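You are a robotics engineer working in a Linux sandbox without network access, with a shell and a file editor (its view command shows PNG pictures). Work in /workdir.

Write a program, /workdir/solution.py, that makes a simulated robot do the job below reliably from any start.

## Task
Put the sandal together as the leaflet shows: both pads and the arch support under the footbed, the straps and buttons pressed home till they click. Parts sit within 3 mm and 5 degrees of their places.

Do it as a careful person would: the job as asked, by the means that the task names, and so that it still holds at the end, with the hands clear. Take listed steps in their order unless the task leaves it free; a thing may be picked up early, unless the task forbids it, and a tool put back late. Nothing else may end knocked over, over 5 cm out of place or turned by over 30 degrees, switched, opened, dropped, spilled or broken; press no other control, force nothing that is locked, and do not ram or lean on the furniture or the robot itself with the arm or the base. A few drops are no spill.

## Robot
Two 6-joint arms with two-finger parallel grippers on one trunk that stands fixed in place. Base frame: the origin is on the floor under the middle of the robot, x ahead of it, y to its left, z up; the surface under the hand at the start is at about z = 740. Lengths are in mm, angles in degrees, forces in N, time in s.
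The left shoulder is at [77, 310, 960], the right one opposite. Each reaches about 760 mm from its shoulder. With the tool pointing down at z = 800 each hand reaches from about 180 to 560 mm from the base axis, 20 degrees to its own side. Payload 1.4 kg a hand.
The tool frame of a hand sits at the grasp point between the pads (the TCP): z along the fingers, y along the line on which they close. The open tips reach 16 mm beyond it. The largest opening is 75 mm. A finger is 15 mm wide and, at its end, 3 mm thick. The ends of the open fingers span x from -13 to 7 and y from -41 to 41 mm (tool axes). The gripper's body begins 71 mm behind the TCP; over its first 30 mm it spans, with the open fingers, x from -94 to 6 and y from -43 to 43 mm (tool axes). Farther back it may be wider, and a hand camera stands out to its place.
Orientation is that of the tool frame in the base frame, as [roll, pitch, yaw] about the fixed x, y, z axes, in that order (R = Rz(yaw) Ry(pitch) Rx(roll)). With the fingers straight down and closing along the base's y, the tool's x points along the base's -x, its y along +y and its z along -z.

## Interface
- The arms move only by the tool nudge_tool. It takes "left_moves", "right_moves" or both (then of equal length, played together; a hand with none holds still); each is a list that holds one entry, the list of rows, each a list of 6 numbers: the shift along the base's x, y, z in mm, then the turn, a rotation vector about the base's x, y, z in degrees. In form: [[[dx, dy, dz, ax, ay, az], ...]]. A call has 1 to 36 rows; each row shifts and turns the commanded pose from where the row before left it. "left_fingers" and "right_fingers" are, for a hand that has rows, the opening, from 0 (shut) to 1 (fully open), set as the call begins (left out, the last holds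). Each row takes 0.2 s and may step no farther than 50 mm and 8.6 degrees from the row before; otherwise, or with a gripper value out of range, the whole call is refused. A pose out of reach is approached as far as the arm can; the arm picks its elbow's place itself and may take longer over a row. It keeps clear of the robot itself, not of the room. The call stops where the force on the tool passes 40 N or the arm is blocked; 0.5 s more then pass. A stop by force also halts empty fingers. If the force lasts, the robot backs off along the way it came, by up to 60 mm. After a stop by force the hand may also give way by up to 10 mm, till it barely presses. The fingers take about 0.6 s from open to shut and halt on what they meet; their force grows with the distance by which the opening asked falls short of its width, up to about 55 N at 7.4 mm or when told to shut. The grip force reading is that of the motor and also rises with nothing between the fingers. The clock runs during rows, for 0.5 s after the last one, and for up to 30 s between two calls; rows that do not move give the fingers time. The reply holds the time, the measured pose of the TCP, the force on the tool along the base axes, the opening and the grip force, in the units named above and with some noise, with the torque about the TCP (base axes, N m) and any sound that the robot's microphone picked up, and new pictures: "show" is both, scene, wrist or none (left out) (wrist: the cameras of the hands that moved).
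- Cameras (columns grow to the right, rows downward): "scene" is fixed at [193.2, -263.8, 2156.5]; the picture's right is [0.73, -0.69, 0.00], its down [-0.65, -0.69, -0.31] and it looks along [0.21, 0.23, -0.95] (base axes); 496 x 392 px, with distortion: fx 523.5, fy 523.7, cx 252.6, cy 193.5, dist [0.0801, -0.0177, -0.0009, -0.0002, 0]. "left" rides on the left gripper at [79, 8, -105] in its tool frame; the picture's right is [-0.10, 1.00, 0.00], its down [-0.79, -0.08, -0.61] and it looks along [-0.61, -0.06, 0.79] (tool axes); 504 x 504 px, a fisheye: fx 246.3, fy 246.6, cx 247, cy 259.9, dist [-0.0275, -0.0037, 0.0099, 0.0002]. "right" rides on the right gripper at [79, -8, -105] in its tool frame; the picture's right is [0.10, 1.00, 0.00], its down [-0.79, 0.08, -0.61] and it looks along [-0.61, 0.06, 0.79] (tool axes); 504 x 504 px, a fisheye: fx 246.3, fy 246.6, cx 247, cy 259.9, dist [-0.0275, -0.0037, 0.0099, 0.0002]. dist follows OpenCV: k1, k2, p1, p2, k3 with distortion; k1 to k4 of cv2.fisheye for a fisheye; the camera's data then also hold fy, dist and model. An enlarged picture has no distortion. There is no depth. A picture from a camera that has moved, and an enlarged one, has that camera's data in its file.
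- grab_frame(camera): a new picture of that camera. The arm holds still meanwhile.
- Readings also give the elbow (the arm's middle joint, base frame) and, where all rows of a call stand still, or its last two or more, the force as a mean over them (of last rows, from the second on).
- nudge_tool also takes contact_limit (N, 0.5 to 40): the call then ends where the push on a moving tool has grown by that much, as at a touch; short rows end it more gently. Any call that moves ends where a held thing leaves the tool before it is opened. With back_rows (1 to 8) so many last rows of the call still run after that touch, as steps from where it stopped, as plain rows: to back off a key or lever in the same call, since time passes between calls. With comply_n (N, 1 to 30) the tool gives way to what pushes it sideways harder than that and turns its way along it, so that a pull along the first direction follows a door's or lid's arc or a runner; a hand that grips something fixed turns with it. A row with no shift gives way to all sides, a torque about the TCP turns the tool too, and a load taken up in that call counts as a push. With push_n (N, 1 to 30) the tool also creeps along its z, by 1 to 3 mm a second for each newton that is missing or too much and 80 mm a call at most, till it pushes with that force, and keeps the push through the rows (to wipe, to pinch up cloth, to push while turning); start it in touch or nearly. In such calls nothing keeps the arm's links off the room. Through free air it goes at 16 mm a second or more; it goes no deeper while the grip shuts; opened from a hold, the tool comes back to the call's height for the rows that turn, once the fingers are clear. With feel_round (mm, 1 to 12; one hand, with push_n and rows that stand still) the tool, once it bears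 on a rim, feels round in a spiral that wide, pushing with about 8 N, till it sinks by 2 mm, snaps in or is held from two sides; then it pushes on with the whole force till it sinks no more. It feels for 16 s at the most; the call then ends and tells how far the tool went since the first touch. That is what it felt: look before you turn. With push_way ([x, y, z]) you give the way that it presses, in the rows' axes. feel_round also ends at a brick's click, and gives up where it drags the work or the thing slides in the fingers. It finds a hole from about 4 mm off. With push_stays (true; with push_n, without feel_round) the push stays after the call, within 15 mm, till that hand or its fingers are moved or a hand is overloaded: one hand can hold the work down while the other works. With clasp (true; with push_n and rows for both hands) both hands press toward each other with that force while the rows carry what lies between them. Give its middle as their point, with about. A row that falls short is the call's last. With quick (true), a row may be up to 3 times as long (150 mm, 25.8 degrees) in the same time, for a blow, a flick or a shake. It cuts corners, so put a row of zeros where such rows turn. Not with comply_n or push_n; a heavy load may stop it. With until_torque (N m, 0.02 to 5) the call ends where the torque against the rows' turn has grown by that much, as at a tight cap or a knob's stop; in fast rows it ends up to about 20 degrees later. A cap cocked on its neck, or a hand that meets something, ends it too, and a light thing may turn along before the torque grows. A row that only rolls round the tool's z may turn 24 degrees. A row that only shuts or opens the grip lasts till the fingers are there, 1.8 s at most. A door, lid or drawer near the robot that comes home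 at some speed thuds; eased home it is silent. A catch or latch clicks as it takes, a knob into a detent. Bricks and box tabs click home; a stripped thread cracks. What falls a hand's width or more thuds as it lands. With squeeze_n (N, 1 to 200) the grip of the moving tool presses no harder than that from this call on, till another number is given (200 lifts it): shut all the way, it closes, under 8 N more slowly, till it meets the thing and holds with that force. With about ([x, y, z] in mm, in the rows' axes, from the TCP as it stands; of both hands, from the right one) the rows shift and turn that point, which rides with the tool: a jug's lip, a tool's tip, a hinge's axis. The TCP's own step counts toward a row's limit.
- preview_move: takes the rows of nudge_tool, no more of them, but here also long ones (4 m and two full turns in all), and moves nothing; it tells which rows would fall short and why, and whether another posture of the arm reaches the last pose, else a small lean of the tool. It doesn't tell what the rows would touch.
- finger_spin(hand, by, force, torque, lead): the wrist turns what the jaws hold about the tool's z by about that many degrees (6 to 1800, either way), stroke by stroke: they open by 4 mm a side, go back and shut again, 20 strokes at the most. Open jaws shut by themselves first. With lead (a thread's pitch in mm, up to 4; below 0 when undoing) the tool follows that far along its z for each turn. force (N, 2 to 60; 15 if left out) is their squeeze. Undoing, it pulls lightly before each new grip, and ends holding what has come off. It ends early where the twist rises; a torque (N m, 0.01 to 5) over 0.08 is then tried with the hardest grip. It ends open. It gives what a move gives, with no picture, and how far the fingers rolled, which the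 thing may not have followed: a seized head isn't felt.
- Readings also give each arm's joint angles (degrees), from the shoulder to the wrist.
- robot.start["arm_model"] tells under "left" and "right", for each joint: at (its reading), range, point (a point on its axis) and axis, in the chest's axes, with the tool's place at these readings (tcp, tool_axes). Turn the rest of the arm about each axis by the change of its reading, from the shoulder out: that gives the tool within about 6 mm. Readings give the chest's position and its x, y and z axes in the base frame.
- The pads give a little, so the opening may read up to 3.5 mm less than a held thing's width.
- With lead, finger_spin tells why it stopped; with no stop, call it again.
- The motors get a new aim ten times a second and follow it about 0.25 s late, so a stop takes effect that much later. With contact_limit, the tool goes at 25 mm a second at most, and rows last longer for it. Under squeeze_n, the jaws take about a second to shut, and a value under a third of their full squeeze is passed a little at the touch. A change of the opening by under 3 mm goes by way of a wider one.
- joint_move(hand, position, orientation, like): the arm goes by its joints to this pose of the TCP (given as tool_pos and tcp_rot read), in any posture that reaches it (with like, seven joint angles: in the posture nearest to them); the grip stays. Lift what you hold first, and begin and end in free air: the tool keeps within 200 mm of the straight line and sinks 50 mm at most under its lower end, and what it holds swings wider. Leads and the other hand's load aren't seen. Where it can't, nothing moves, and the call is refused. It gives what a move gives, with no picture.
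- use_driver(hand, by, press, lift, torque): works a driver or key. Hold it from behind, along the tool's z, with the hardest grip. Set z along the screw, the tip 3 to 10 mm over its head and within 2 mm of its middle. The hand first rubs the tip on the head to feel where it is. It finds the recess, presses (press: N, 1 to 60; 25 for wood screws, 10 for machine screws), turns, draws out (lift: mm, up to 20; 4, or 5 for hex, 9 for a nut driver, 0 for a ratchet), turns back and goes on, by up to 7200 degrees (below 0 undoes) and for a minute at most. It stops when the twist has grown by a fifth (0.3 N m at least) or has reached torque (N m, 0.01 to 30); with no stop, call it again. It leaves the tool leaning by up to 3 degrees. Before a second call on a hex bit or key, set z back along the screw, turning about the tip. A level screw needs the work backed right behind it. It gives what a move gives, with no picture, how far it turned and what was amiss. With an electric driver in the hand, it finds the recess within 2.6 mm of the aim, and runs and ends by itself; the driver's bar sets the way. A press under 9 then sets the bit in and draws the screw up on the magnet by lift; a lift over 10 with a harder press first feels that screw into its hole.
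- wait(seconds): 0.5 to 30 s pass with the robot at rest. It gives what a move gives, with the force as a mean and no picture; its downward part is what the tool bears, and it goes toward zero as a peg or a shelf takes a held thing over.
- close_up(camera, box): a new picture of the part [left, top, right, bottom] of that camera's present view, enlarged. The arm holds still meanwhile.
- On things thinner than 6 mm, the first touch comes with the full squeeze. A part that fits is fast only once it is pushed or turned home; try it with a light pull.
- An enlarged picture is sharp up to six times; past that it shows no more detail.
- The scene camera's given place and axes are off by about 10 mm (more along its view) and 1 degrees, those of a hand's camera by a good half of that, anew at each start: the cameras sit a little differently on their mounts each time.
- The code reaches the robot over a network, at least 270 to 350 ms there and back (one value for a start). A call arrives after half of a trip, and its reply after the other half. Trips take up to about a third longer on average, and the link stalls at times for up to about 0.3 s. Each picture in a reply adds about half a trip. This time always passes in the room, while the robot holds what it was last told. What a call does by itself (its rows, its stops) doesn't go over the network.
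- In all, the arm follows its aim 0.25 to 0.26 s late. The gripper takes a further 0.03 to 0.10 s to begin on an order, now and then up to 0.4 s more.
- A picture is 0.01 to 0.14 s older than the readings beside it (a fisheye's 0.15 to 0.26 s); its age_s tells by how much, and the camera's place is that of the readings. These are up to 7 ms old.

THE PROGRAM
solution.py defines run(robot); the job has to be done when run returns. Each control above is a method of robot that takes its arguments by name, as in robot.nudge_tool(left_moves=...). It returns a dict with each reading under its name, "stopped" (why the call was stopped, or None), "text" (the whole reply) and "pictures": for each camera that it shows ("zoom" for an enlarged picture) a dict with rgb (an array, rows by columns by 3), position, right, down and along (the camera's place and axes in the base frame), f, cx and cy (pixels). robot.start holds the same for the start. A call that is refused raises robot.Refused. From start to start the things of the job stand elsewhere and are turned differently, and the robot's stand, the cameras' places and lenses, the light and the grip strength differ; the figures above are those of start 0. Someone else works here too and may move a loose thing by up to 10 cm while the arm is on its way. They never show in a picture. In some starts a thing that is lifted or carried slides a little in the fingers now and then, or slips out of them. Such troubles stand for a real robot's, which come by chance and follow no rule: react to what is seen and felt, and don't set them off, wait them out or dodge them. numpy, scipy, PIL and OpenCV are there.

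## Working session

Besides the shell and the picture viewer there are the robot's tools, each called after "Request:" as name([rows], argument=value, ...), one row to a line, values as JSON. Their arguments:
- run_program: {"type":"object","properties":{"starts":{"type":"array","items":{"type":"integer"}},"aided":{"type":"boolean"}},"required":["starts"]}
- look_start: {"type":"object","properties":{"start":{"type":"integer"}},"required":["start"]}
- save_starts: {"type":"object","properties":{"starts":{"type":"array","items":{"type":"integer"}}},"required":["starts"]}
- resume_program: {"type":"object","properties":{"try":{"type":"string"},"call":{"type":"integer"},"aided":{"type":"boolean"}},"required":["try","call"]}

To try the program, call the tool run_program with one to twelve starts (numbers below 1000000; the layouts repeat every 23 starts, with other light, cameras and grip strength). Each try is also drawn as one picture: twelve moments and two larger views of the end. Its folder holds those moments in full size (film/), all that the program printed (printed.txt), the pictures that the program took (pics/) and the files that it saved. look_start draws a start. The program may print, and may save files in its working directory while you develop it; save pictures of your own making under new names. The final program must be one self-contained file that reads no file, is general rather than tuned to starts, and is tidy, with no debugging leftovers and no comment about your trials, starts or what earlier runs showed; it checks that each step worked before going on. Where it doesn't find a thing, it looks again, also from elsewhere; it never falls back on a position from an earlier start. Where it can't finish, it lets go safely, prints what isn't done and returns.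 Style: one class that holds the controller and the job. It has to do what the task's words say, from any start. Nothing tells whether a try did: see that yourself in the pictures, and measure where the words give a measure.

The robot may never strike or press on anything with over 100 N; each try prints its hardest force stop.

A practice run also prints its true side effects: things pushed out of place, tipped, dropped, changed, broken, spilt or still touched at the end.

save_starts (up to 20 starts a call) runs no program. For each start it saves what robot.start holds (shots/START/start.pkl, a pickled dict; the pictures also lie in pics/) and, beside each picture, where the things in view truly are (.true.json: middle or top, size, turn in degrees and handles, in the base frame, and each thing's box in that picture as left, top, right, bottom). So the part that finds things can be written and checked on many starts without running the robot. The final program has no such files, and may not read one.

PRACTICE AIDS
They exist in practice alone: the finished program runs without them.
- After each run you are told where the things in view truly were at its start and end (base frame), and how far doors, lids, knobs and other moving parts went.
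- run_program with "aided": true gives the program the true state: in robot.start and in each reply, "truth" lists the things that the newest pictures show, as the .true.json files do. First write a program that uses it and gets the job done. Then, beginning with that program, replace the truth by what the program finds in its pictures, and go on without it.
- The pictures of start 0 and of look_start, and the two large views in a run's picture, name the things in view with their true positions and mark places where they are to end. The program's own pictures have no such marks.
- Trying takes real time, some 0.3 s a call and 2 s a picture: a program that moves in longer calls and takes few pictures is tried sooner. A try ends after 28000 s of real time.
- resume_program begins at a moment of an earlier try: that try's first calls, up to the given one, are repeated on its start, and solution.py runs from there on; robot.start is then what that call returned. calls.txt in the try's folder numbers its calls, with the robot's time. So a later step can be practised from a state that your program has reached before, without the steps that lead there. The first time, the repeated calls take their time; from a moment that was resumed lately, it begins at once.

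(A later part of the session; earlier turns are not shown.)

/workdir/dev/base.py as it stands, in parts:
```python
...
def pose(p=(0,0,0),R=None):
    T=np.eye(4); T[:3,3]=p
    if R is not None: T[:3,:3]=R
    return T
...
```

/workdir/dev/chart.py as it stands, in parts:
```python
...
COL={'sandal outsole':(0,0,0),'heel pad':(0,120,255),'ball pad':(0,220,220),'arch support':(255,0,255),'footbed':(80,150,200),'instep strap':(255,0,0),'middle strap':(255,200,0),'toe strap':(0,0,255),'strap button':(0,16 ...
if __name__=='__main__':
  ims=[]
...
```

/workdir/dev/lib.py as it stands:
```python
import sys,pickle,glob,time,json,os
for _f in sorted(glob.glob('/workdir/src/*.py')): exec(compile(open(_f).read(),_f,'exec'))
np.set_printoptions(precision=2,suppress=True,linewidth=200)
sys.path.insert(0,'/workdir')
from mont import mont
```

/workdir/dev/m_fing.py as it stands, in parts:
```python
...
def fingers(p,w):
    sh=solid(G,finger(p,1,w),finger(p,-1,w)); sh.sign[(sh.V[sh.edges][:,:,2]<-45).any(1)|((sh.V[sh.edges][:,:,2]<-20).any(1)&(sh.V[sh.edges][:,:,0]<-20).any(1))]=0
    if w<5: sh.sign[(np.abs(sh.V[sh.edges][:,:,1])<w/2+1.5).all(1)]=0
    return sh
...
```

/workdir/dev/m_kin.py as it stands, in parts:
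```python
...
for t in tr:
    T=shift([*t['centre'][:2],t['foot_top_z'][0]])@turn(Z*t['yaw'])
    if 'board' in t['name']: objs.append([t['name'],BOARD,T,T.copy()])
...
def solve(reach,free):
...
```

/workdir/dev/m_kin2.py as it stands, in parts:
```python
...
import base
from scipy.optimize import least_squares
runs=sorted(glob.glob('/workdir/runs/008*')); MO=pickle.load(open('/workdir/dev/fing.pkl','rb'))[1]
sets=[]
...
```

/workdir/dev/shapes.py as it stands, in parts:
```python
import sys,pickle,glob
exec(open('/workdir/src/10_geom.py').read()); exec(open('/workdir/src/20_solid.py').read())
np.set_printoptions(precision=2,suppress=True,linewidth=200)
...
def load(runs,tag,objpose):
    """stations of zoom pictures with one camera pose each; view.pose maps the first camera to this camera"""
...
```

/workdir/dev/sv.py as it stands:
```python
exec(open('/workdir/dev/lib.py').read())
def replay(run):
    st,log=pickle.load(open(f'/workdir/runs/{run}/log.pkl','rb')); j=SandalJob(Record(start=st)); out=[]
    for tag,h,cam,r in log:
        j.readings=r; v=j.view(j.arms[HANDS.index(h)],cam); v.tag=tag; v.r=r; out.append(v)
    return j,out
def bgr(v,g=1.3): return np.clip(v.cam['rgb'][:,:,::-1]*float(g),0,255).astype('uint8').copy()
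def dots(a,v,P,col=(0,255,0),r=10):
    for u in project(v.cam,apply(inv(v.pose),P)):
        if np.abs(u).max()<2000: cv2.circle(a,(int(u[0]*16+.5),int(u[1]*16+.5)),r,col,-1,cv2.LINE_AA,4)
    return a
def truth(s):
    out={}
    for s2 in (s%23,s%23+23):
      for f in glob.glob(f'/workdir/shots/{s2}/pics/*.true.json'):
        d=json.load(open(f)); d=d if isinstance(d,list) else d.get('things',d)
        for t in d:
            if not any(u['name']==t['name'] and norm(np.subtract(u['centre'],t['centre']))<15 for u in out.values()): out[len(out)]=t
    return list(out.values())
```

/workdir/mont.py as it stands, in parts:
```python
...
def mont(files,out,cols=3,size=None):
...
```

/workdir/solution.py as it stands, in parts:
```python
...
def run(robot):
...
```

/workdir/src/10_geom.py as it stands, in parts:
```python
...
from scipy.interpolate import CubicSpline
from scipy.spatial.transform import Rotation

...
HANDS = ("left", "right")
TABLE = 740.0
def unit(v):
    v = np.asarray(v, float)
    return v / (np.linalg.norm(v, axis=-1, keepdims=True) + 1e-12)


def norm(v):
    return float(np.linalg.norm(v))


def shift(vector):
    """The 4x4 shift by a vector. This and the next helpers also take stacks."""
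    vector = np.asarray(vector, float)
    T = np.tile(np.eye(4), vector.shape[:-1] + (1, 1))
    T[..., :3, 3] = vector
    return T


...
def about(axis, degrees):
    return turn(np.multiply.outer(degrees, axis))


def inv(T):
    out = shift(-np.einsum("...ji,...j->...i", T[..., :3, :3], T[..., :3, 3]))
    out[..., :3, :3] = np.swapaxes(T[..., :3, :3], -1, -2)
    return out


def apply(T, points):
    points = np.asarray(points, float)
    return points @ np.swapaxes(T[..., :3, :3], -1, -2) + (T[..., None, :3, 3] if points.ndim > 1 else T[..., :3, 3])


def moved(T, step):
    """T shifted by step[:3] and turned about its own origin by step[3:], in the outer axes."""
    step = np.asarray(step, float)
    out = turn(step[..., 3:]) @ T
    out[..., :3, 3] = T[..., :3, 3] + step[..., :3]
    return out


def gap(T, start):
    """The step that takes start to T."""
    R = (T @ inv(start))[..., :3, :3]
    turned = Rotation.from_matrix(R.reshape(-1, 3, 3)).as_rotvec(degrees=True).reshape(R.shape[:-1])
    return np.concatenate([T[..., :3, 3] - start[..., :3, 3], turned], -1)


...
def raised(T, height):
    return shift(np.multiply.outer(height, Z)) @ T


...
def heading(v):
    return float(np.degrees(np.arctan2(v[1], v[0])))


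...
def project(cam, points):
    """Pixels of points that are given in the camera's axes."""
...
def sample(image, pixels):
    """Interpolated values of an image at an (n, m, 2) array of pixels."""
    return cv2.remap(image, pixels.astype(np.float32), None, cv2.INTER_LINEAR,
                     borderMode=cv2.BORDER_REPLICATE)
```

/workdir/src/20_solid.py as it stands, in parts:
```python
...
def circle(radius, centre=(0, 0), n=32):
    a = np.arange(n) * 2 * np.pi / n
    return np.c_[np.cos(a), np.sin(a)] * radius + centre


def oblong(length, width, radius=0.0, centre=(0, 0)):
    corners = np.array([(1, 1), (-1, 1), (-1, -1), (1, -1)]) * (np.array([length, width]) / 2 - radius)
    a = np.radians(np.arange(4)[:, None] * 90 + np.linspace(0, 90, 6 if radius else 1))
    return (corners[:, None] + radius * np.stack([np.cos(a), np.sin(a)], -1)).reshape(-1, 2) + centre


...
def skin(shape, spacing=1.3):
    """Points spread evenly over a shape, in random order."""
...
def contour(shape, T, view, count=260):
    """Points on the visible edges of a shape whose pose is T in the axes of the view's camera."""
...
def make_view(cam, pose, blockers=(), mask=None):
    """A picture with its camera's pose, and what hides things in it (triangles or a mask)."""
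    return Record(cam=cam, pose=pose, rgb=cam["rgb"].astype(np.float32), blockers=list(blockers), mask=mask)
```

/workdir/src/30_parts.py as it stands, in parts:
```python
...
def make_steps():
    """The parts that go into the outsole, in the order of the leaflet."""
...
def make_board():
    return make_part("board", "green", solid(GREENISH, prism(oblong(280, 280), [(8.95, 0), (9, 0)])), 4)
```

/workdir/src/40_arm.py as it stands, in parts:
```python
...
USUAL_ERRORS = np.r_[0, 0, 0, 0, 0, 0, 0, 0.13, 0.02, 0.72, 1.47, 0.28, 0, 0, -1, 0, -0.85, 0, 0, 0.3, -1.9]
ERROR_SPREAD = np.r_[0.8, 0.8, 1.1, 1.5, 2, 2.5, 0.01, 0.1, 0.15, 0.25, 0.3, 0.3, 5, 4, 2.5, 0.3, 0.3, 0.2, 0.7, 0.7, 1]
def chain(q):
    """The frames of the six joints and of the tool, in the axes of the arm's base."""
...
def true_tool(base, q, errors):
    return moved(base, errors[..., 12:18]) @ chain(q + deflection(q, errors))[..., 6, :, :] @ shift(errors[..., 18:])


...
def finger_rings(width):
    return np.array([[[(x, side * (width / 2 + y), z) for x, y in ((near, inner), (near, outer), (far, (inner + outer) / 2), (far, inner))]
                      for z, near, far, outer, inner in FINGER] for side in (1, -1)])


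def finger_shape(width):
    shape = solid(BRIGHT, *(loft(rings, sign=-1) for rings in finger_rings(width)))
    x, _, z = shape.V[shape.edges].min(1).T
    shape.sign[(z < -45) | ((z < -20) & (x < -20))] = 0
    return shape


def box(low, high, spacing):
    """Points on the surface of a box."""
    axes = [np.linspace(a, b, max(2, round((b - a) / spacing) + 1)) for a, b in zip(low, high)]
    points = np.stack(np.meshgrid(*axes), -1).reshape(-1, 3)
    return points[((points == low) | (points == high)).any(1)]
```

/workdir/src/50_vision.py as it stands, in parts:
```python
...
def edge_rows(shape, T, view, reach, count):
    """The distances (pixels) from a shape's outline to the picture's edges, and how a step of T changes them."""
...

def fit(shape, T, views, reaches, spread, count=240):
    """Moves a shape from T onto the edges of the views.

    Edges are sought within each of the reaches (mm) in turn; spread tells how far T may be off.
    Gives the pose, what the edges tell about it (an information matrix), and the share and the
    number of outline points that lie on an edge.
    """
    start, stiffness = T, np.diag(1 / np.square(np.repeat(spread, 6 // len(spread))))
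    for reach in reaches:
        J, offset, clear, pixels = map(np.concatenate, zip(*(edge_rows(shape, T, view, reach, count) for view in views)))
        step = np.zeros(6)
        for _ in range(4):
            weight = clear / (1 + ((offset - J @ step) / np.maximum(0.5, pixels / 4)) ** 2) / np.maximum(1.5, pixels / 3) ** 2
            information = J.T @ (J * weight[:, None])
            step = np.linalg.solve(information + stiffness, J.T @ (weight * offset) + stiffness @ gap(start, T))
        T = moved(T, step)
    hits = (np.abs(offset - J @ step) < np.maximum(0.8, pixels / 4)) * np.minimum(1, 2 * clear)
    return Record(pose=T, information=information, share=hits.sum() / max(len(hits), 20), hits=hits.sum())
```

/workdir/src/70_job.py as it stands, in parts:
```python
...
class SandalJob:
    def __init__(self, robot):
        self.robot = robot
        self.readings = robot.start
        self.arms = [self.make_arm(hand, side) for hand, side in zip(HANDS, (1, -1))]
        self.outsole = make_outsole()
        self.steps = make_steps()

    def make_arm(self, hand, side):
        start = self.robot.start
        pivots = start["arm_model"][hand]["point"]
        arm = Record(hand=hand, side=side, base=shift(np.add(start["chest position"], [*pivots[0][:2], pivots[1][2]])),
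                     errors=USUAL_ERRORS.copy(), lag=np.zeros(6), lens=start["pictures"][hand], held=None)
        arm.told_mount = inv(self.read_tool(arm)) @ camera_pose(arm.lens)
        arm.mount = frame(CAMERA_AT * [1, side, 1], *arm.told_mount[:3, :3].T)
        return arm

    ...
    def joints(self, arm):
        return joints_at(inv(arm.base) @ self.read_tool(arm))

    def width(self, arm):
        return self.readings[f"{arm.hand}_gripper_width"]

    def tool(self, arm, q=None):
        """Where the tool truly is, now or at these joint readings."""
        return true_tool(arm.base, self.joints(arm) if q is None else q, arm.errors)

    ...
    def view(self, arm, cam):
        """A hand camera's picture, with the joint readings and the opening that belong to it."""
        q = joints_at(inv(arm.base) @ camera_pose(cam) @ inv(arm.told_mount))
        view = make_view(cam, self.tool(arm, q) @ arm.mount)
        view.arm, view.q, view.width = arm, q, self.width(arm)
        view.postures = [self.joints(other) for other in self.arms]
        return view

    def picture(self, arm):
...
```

View /workdir/pics/a.png

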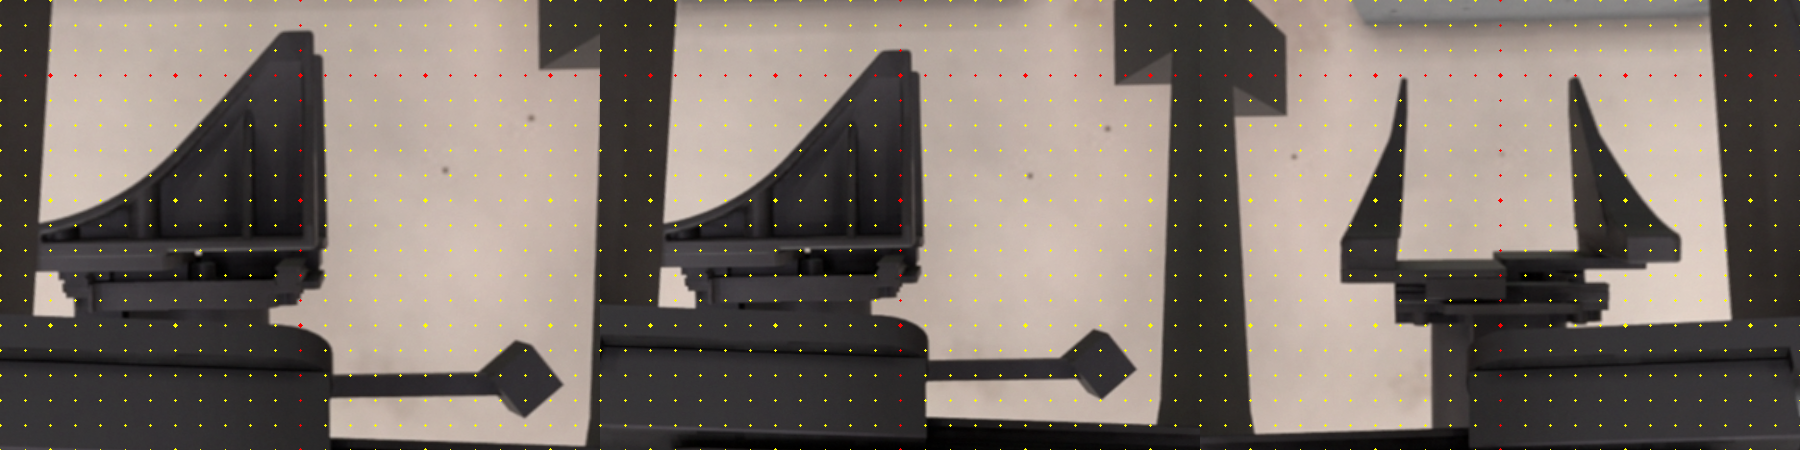

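```bash
cd /workdir && cat >> src/40_arm.py <<'E'
def ball(radius):
    """Points on a sphere."""
    return unit(box((-1, -1, -1), (1, 1, 1), 1)) * radius


def hand_pieces(width):
    """Convex clouds of points that cover a hand: finger tips and roots, body, motor and camera."""
    rings = finger_rings(width)
    foot = np.array([(x, width / 2 + y, z) for x in (-96, 9) for y in (0, 27) for z in (-54, -68)])
    lens = [(x, y, z) for x, z in ((72, -112), (87, -99), (105, -116), (90, -130)) for y in (-20, 0, 20)]
    return [*rings[:, :6].reshape(2, -1, 3), *rings[:, 5:].reshape(2, -1, 3), foot, foot * [1, -1, 1],
            box((-94, -45, -95), (8, 45, -62), 30), box((-76, -30, -170), (-12, 30, -95), 30), np.array(lens)]


def arm_balls(frames):
    """The middles of balls that cover an arm from the shoulder to the wrist."""
    shoulder, elbow, wrist, middle = (frames[..., k, None, :3, 3] for k in (1, 2, 3, 4))
    t = np.linspace(0, 1, 6)[:-1, None]
    return np.concatenate([shoulder + (elbow - shoulder) * t, elbow + (wrist - elbow) * t, wrist, middle], -2)


ARM_RADIUS = 48
CHEST = np.array([(-125, -425, -150), (125, 425, -85)])  # the plate that bears the arms, from the chest's origin


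E
cat >> src/50_vision.py <<'E'
# ---------------------------------------------------------------- finding things by their colour

def step(values, low, high):
    return np.clip((values - low) / (high - low), 0, 1)


def likeness(view, colour):
    """How much each pixel looks like a colour (0 to 1), judged against the grey of the table."""
    if colour not in view.likeness:
        red, green, blue = np.moveaxis(np.log((view.rgb + 3) / (view.grey + 3)), -1, 0)
        view.likeness[colour] = step(green - (red + blue) / 2, 0.08, 0.18) * step(green - red, 0.05, 0.15)
    return view.likeness[colour]


def volume(views, colour, points):
    """The mean likeness to a colour of places in the room, over the views that see them."""
    flat = points.reshape(-1, points.shape[-2], 3)
    total, weight = np.full(flat.shape[:2], 0.03), np.full(flat.shape[:2], 0.1)
    for view in views:
        seen = apply(inv(view.pose), flat.reshape(-1, 3))
        pixels = project(view.cam, seen).reshape(*flat.shape[:2], 2)
        free = cv2.remap(np.float32(view.mask == 0), np.float32(pixels), None, cv2.INTER_NEAREST)
        free *= (seen[:, 2] > 5).reshape(free.shape)
        total += free * sample(likeness(view, colour), pixels)
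        weight += free
    return np.float32(total / weight).reshape(points.shape[:-1])


def guesses(part, views, low, high, cell, count):
    """The poses between the corners low and high in which a part best fills the places of its colour."""
    yaws = about(Z, np.arange(0, 360, 7.5))
    poses = [yaw @ rest for k, rest in enumerate(part.rests)
             for yaw in yaws[:48 if k == 1 else max(1, 48 // len(part.folds)) if len(part.folds) < 24 else 1]]
    points = np.round(apply(raised(np.array(poses), 4), part.skin[:90]) / cell).astype(int)
    reach = np.abs(points[..., :2]).max() + 3
    nx, ny = np.ceil((np.array(high) - low) / cell).astype(int) + 1
    layers = np.unique(points[..., 2])
    z, x, y = np.meshgrid(layers, np.arange(-reach, nx + reach), np.arange(-reach, ny + reach), indexing="ij")
    field = volume(views, part.colour, np.stack([x, y, z], -1) * cell + [*low, TABLE])
    field = {k: layer - 0.6 * cv2.GaussianBlur(layer, (0, 0), 1.5 + 4 / cell) for k, layer in zip(layers, field)}
    scores = np.array([sum(field[k][reach + i:reach + i + nx, reach + j:reach + j + ny] for i, j, k in cloud)
                       for cloud in points]) / points.shape[1]
    best, top = scores.argmax(0), scores.max(0)
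    out = []
    for _ in range(count):
        i, j = np.unravel_index(top.argmax(), top.shape)
        out.append((top[i, j], shift(np.r_[low + np.array([i, j]) * cell, TABLE + 4]) @ poses[best[i, j]]))
        cv2.circle(top, (int(j), int(i)), int(part.radius / cell), -1, -1)
    return out


E
python3 - <<'E'
s=open('/workdir/src/70_job.py').read()
s=s.replace('''        self.steps = make_steps()
''','''        self.steps = make_steps()
        self.boards = [make_board(), make_board()]
        self.chest = np.array(robot.start["chest position"])
        self.anchors, self.sightings = [], []
''')
s=s.replace('''held=None)''','''held=None,
                     grey=np.full(3, 110, np.float32))''')
s=s.replace('''        view.postures = [self.joints(other) for other in self.arms]
        return view
''','''        view.grey, view.likeness = arm.grey, {}
        view.mask = self.robot_mask(view)
        return view

    def robot_mask(self, view):
        """Where the robot itself, or the rim of the lens, fills a view."""
        to_camera = inv(view.pose)
        clouds = [apply(inv(view.arm.mount), piece) for piece in hand_pieces(view.width)[2:-1]]
        edges = np.linspace(*CHEST[:, 1], 12)
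        clouds += [apply(to_camera, self.chest + box((CHEST[0, 0], a, CHEST[0, 2]), (CHEST[1, 0], b, CHEST[1, 2]), 40))
                   for a, b in zip(edges, edges[1:])]
        for arm in self.arms:
            frames = arm.base @ chain(self.joints(arm))
            clouds += [apply(to_camera, middle + ball(ARM_RADIUS)) for middle in arm_balls(frames)[:10 if arm is view.arm else 12]]
            if arm is not view.arm:
                clouds += [apply(to_camera @ frames[6], piece) for piece in hand_pieces(self.width(arm))]
        clouds += [apply(inv(view.arm.mount), piece) for piece in hand_pieces(view.width)[:2]]
        mask = cv2.dilate(np.uint8(cv2.blur(view.rgb.max(2), (5, 5)) < 7), np.ones((13, 13)))
        for cloud in clouds:
            cloud = cloud[unit(cloud)[:, 2] > 0.2]
            if len(cloud) > 2:
                cv2.fillConvexPoly(mask, cv2.convexHull(np.int32(np.round(project(view.cam, cloud)))), 1)
        return cv2.dilate(mask, np.ones((5, 5)))
''')
s+='''
    # ------------------------------------------------------------ calibration

    def fit_mount(self, arm, views):
        """Finds how the camera sits on the hand from pictures of the fingers."""
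        nominal = arm.mount
        for reach in 6, 6, 5, 4, 3, 2, 1.5, 1, 0.6:
            rows = [edge_rows(finger_shape(view.width), np.eye(4), make_view(view.cam, arm.mount), reach, 200) for view in views]
            J, offset, clear, pixels = map(np.concatenate, zip(*rows))
            J = -np.c_[J[:, :3], J[:, 3:] - np.radians(np.cross(arm.mount[:3, 3], J[:, :3]))]
            step, _, _ = robust_step(J, offset, clear, pixels, np.repeat([0.3, 10], 3), gap(nominal, arm.mount))
            arm.mount = moved(arm.mount, step)

    def sight(self, view, anchor, found):
        """Notes where a view shows a thing that lies flat, the anchor with this number."""
        floor = np.diag(np.repeat([0.5, 0.15], 3) ** 2)
        noise = np.linalg.inv(found.information + 1e-5 * np.eye(6)) + floor
        self.sightings.append(Record(arm=view.arm, q=view.q, anchor=anchor, root=np.linalg.inv(np.linalg.cholesky(noise)),
                                     seen=view.arm.mount @ inv(view.pose) @ found.pose))

    def calibrate(self):
        """Fits the errors of both arms, and the places of the anchors, to all sightings."""
        if not self.sightings:
            return
        hand = np.array([HANDS.index(sighting.arm.hand) for sighting in self.sightings])
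        base = np.array([arm.base for arm in self.arms])[hand]
        q, anchor, root, seen = (np.array([getattr(s, key) for s in self.sightings]) for key in ("q", "anchor", "root", "seen"))
        n = len(USUAL_ERRORS)

        def unpack(x):
            steps = np.zeros((len(self.anchors), 6))
            steps[:, [0, 1, 5]] = x[2 * n:].reshape(-1, 3) * [100, 100, 30]
            return USUAL_ERRORS + x[:2 * n].reshape(2, n) * ERROR_SPREAD, moved(np.array(self.anchors), steps)

        def misfit(x):
            errors, anchors = unpack(x)
            off = np.einsum("nij,nj->ni", root, gap(true_tool(base, q, errors[hand]) @ seen, anchors[anchor]))
            return np.r_[x, (off / (1 + (off ** 2).sum(1, keepdims=True) / 20) ** 0.35).ravel()]

        first = [(arm.errors - USUAL_ERRORS) / ERROR_SPREAD for arm in self.arms] + [np.zeros(3 * len(self.anchors))]
        errors, anchors = unpack(least_squares(misfit, np.concatenate(first), ftol=1e-4, max_nfev=15).x)
        self.anchors = list(anchors)
        for arm, values in zip(self.arms, errors):
            arm.errors = values

    def find_boards(self, views):
        """Finds both boards and calibrates the arms by them."""
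        board = self.boards[0]
        self.anchors = [raised(T, -4) for _, T in guesses(board, views, (50, -700), (750, 600), 10, 2)]
        for reaches in (30, 30, 20, 12, 6), (12, 6, 3), (4, 2, 1):
            self.sightings = []
            for view in views:
                view.pose = self.tool(view.arm, view.q) @ view.arm.mount
                for k, T in enumerate(self.anchors):
                    found = fit(board.shape, T, [view], reaches, (reaches[0], reaches[0] / 6))
                    if found.share > 0.45 and found.hits > 40:
                        self.sight(view, k, found)
            self.calibrate()
        for view in views:
            view.pose = self.tool(view.arm, view.q) @ view.arm.mount
        for board, T in zip(self.boards, self.anchors):
            board.pose = T
'''
open('/workdir/src/70_job.py','w').write(s)
s=open('/workdir/src/50_vision.py').read()
a=s.index("    start, stiffness = T"); b=s.index("# ---------------------------------------------------------------- finding things")
s=s[:a]+'''    start, stiffness = T, 1 / np.square(np.repeat(spread, 6 // len(spread)))
    for reach in reaches:
        rows = map(np.concatenate, zip(*(edge_rows(shape, T, view, reach, count) for view in views)))
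        step, information, hits = robust_step(*rows, stiffness, gap(start, T))
        T = moved(T, step)
    return Record(pose=T, information=information, share=hits.sum() / max(len(hits), 20), hits=hits.sum())


'''+s[b:]
s=s.replace('''def fit(shape''','''def robust_step(J, offset, clear, pixels, stiffness, prior):
    """The step that best meets edge rows and a prior step; its information, and which rows it meets."""
    step = np.zeros(6)
    for _ in range(4):
        weight = clear / (1 + ((offset - J @ step) / np.maximum(0.5, pixels / 4)) ** 2) / np.maximum(1.5, pixels / 3) ** 2
        information = J.T @ (J * weight[:, None])
        step = np.linalg.solve(information + np.diag(stiffness), J.T @ (weight * offset) + stiffness * prior)
    return step, information, (np.abs(offset - J @ step) < np.maximum(0.8, pixels / 4)) * np.minimum(1, 2 * clear)


def fit(shape''')
s=s.replace("def step(values","def ramp(values").replace("step(green","ramp(green")
open('/workdir/src/50_vision.py','w').write(s)
s=open('/workdir/src/10_geom.py').read()
s=s.replace("from scipy.spatial.transform","from scipy.optimize import least_squares\nfrom scipy.spatial.transform")
open('/workdir/src/10_geom.py','w').write(s)
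E
cat > dev/t_cal.py <<'E'
exec(open('/workdir/dev/sv.py').read())
def prep(run,verbose=True):
    st,log=pickle.load(open(f'/workdir/runs/{run}/log.pkl','rb')); log=[e for e in log if e[0]!='hand']; j=SandalJob(Record(start=st))
    def views():
        out=[]
        for tag,h,cam,r in log:
            j.readings=r; v=j.view(j.arms[HANDS.index(h)],cam); v.tag=tag; out.append(v)
        return out
    t=time.time(); V=views()
    for a in j.arms:
        n=a.mount; j.fit_mount(a,[v for v in V if v.arm is a][-5:])
        if verbose: print(gap(a.mount,n),end=' ')
    t1=time.time(); V=[v for v in views() if v.tag=='wide']; j.find_boards(V)
    tr=truth(int(run.split('start')[1]))
    if verbose:
        print(len(j.sightings),round(t1-t,1),round(time.time()-t1,1),end=' ')
        for b in j.boards:
            t=min([t for t in tr if 'board' in t['name']],key=lambda t:norm(t['centre']-b.pose[:3,3]))
            print(np.r_[b.pose[:2,3]-t['centre'][:2],(heading(b.pose[:3,0])-t['yaw']+45)%90-45],end=' ')
        print()
    return j,V,tr
if __name__=='__main__':
    for s in sys.argv[1:]: j,V,tr=prep(s)
    ims=[]
    for v in V[::2]:
        a=bgr(v); a[cv2.morphologyEx(v.mask,cv2.MORPH_GRADIENT,np.ones((2,2)))>0]=(255,0,255)
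        for b in j.boards: dots(a,v,apply(b.pose,contour(b.shape,inv(v.pose)@b.pose,v,100).P))
        ims.append(a)
    mont(ims,'/workdir/pics/a.png',3)
E
export OMP_NUM_THREADS=1; python3 dev/t_cal.py 011_start{100,101,102,103,104,111,105}
```

```text
[-0.   -0.15 -0.32 -0.28  0.31 -0.21] [ 4.28 -1.01 -3.37 -0.11  0.04 -0.1 ] 17 1.4 2.9 [  5.08 -13.56  -1.19] [ -5.14 -10.57  -0.89] 
[ 4.81 -1.68 -6.55 -1.31 -0.25 -0.33] [ 2.55  0.22 -9.67  0.15 -0.19  0.37] 17 1.0 2.6 [-8.98 -7.77 -1.12] [-22.58  -9.15  -1.08] 
[  3.51  -0.69 -10.2   -0.2    0.48  -0.13] [-0.37  1.14 -2.02 -0.56  0.16  0.1 ] 15 1.3 2.9 [-9.66 -8.47 -0.17] [-13.26  -4.1   -0.5 ] 
[-4.24 -1.89  3.96 -0.12  0.32 -0.05] [-9.13  0.39  5.32  0.28  0.19  0.46] 17 1.1 3.1 [ 1.32 -0.87  0.39] [-0.93 -0.46  0.73] 
[-6.35 -5.59 11.22 -0.01 -0.35  0.56] [-5.05  3.2   8.39  0.3  -0.1   0.45] 18 1.2 2.6 [ 1.62 -5.23 -1.2 ] [-7.37 -5.94 -0.83] 
[ 1.59  0.77 -1.95  0.4  -0.24 -0.76] [  0.57  -0.08 -11.58  -0.73   0.08  -0.44] 18 1.2 3.1 [-7.32 -0.68  0.35] [-6.7  -1.1  -0.14] 
[ 4.   -1.93 -4.47  0.5   0.43  0.23] [-1.76  1.8   1.66  0.34  0.11 -0.36] 17 1.1 2.9 [-16.44   8.08   0.28] [-9.41  6.75  0.52] 
```

View /workdir/pics/a.png

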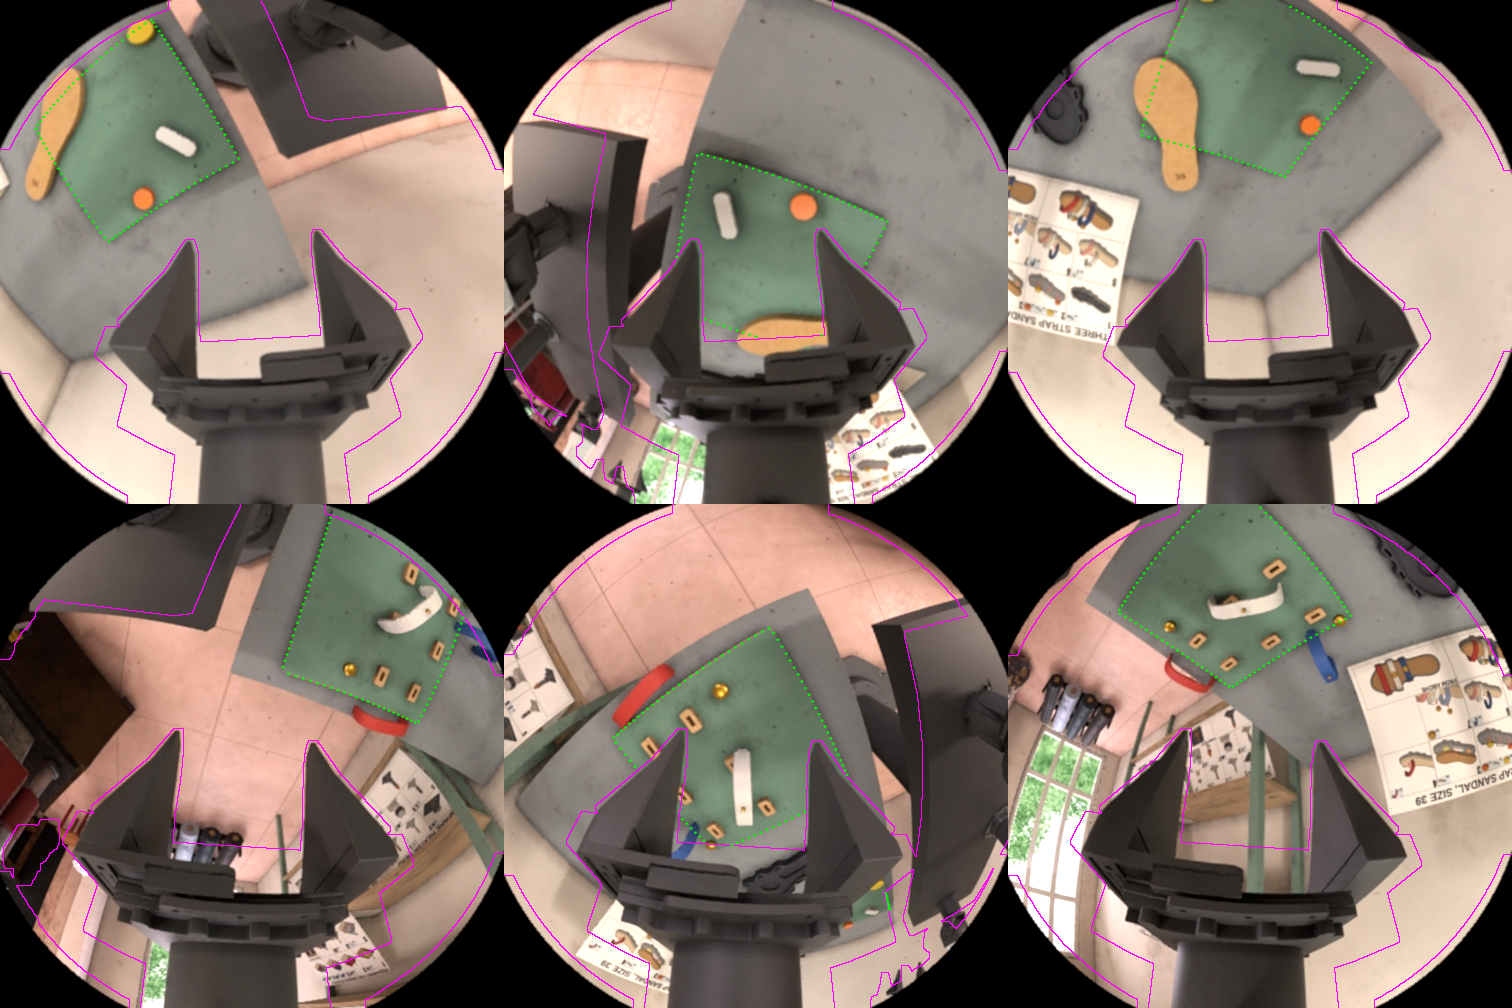

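```bash
cd /workdir && sed -i 's/CHEST = np.array(\[(-125, -425, -150), (125, 425, -85)\])/CHEST = np.array([(-100, -450, -150), (160, 450, -85)])/' src/40_arm.py && python3 - <<'E'
s=open('/workdir/src/70_job.py').read()
s+='''
    def measure_grey(self, views):
        """Takes the table's grey, as each hand camera shows it, from between and round the boards."""
        a, b = (board.pose for board in self.boards)
        rim = np.c_[np.vstack([oblong(300, 300, 20), circle(205)]), np.zeros(56)]
        places = np.vstack([apply(a, rim), apply(b, rim), apply(shift((a + b)[:3, 3] / 2), rim * 0.6)])
        for arm in self.arms:
            colours = []
            for view in (view for view in views if view.arm is arm):
                col, row = np.clip(project(view.cam, apply(inv(view.pose), places)), 0, 503).astype(int).T
                colours.append(view.rgb[row, col][view.mask[row, col] == 0])
            colours = np.vstack(colours) + 3
            tints = np.log(colours / colours.mean(1, keepdims=True))
            arm.grey = np.median(colours[np.linalg.norm(tints - np.median(tints, 0), axis=1) < 0.08], 0) - 3
        for view in views:
            view.grey, view.likeness = view.arm.grey, {}
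'''
open('/workdir/src/70_job.py','w').write(s)
E
cat > dev/t_prep.py <<'E'
__name__='x'
exec(open('/workdir/dev/t_cal.py').read())
for run in sys.argv[1:]:
    j,V,tr=prep(run,False); j.measure_grey(V)
    A=[];B=[]
    for b in j.boards:
        t=min([t for t in tr if 'board' in t['name']],key=lambda t:norm(t['centre']-b.pose[:3,3])); A.append(t['centre'][:2]+[740]); B.append(b.pose[:3,3])
    A=np.array(A);B=np.array(B); W=shift(B.mean(0))@about(Z,heading(B[1]-B[0])-heading(A[1]-A[0]))@shift(-A.mean(0))
    for t in tr: t['c']=apply(W,t['centre']); t['y']=t['yaw']+heading(W[:3,0])
    pickle.dump((dict(errors=[a.errors for a in j.arms],mount=[a.mount for a in j.arms],grey=[a.grey for a in j.arms],boards=[b.pose for b in j.boards]),[dict(vars(v),arm=v.arm.hand,rgb=None,likeness={}) for v in V],tr),open(f'/workdir/runs/{run}/prep.pkl','wb'))
E
cat >> dev/sv.py <<'E'
def prepared(run):
    st,log=pickle.load(open(f'/workdir/runs/{run}/log.pkl','rb')); j=SandalJob(Record(start=st)); d,V,tr=pickle.load(open(f'/workdir/runs/{run}/prep.pkl','rb'))
    for k,a in enumerate(j.arms): a.errors,a.mount,a.grey=d['errors'][k],d['mount'][k],d['grey'][k]; j.boards[k].pose=d['boards'][k]
    V=[Record(**dict(v,arm=j.arms[HANDS.index(v['arm'])],rgb=v['cam']['rgb'].astype('float32'))) for v in V]
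    return j,V,tr
E
export OMP_NUM_THREADS=1; python3 dev/t_prep.py 011_start10{0..5} & python3 dev/t_prep.py 011_start1{06..11}; wait
cat > dev/t_col.py <<'E'
exec(open('/workdir/dev/sv.py').read())
import collections
C=collections.defaultdict(list); ims=[]
for s in range(100,112):
    j,V,tr=prepared(f'011_start{s}'); print(s,[a.grey for a in j.arms])
    for t in tr:
        n=t['name']
        if 'leaflet' in n: continue
        if 'board' in n: P=apply(shift(t['c']*[1,1,0]+Z*749)@about(Z,t['y']),[[100,100,0],[-100,-100,0],[100,-100,0],[-100,100,0]]); n='board'
        elif n.endswith('strap'):
            if t['tilt']>1: continue
            P=apply(shift(t['c']*[1,1,0]+Z*(t['foot_top_z'][1]-(4 if 'toe' in n else 10)))@about(Z,t['y']),[[0,14,0],[0,-14,0]])
        else: P=[t['c']+Z*(t['size'][2]/2-2)]
        for v in V:
            X_=apply(inv(v.pose),np.array(P))
            for x,u in zip(X_,project(v.cam,X_)):
                c,r=np.round(u).astype(int)
                if x[2]>0 and 0<=c<504 and 0<=r<504 and v.mask[r,c]==0 and norm(x)<600: C[n].append(np.log((v.rgb[r-1:r+2,c-1:c+2].mean((0,1))+3)/(v.grey+3)))
    x,y=np.meshgrid(np.arange(950,0,-3.5),np.arange(850,-900,-3.5),indexing='ij'); P=np.stack([x,y,x*0+742],-1); st=[]
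    for v in V:
        X_=apply(inv(v.pose),P.reshape(-1,3)); u=project(v.cam,X_).reshape(*x.shape,2); a=sample(v.rgb,u)*100/v.grey
        m=cv2.remap(np.float32(v.mask==0),np.float32(u),None,cv2.INTER_NEAREST)*(X_[:,2]>5).reshape(x.shape); a[m==0]=np.nan; st.append(a)
    import warnings; warnings.simplefilter('ignore')
    a=np.nan_to_num(np.nanmedian(st,0))[:,:,::-1].clip(0,255).astype('uint8').copy()
    for yy in range(-800,801,100): cv2.line(a,(int((850-yy)/3.5),262 if yy%500 else 250),(int((850-yy)/3.5),271),(0,255,255))
    cv2.putText(a,str(s),(3,14),0,.5,(0,255,255)); ims.append(a)
mont(ims,'/workdir/pics/a.png',3)
for n,c in C.items():
    c=np.array(c); f=np.c_[c.mean(1),c[:,0]-c[:,1],c[:,1]-c[:,2]]; print(n.ljust(15),len(c),*[np.percentile(f[:,k],[3,15,50,85,97]) for k in range(3)])
E
python3 dev/t_col.py
```

```text
100 [array([108.5, 108. , 109. ], dtype=float32), array([97., 96., 97.], dtype=float32)]
101 [array([113., 110., 107.], dtype=float32), array([113., 110., 108.], dtype=float32)]
102 [array([ 98., 107., 115.], dtype=float32), array([ 99., 102., 105.], dtype=float32)]
103 [array([98., 96., 93.], dtype=float32), array([109., 105., 102.], dtype=float32)]
104 [array([112. , 110.5, 113. ], dtype=float32), array([100.,  97., 100.], dtype=float32)]
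105 [array([108., 105., 100.], dtype=float32), array([107., 103.,  97.], dtype=float32)]
106 [array([106.,  98.,  91.], dtype=float32), array([113., 107., 101.], dtype=float32)]
107 [array([109., 110., 109.], dtype=float32), array([121., 120., 120.], dtype=float32)]
108 [array([100. ,  96.5,  93. ], dtype=float32), array([ 99., 101., 100.], dtype=float32)]
109 [array([88., 85., 81.], dtype=float32), array([109., 112., 112.], dtype=float32)]
110 [array([97., 97., 90.], dtype=float32), array([104., 104., 100.], dtype=float32)]
111 [array([92., 87., 84.], dtype=float32), array([112., 107., 102.], dtype=float32)]
sandal outsole  57 [-1.3  -1.1  -0.9  -0.77 -0.7 ] [-0.01 -0.    0.01  0.03  0.04] [-0.08 -0.07 -0.05 -0.03 -0.02]
heel pad        74 [-0.28 -0.23 -0.13  0.02  0.11] [0.53 0.59 0.64 0.66 0.68] [0.41 0.59 0.78 0.85 0.89]
ball pad        69 [-0.15 -0.01  0.12  0.23  0.29] [0.15 0.17 0.18 0.2  0.22] [0.64 0.8  1.12 1.28 1.31]
arch support    59 [0.32 0.43 0.52 0.61 0.68] [0.02 0.02 0.03 0.04 0.05] [0.02 0.02 0.03 0.04 0.04]
footbed         53 [-0.04  0.03  0.13  0.2   0.24] [0.25 0.25 0.27 0.28 0.28] [0.37 0.37 0.38 0.39 0.4 ]
instep strap    70 [-0.5  -0.35 -0.17  0.07  0.34] [-0.41 -0.35 -0.24 -0.05  0.04] [-0.51 -0.47 -0.43 -0.23 -0.05]
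middle strap    87 [0.36 0.46 0.58 0.68 0.72] [0.03 0.04 0.04 0.05 0.06] [0.02 0.03 0.04 0.05 0.06]
toe strap       72 [-0.37 -0.34 -0.27 -0.16 -0.02] [0.71 0.9  0.96 1.   1.04] [0.02 0.08 0.11 0.13 0.15]
strap button    119 [-0.68 -0.49 -0.3   0.02  0.3 ] [0.17 0.22 0.29 0.32 0.36] [0.61 0.87 1.07 1.24 1.43]
board           467 [nan nan nan nan nan] [nan nan nan nan nan] [nan nan nan nan nan]/workdir/dev/t_col.py:18: RuntimeWarning: Mean of empty slice.
  if x[2]>0 and 0<=c<504 and 0<=r<504 and v.mask[r,c]==0 and norm(x)<600: C[n].append(np.log((v.rgb[r-1:r+2,c-1:c+2].mean((0,1))+3)/(v.grey+3)))
numpy/_core/_methods.py:136: RuntimeWarning: invalid value encountered in divide
  ret = um.true_divide(
```

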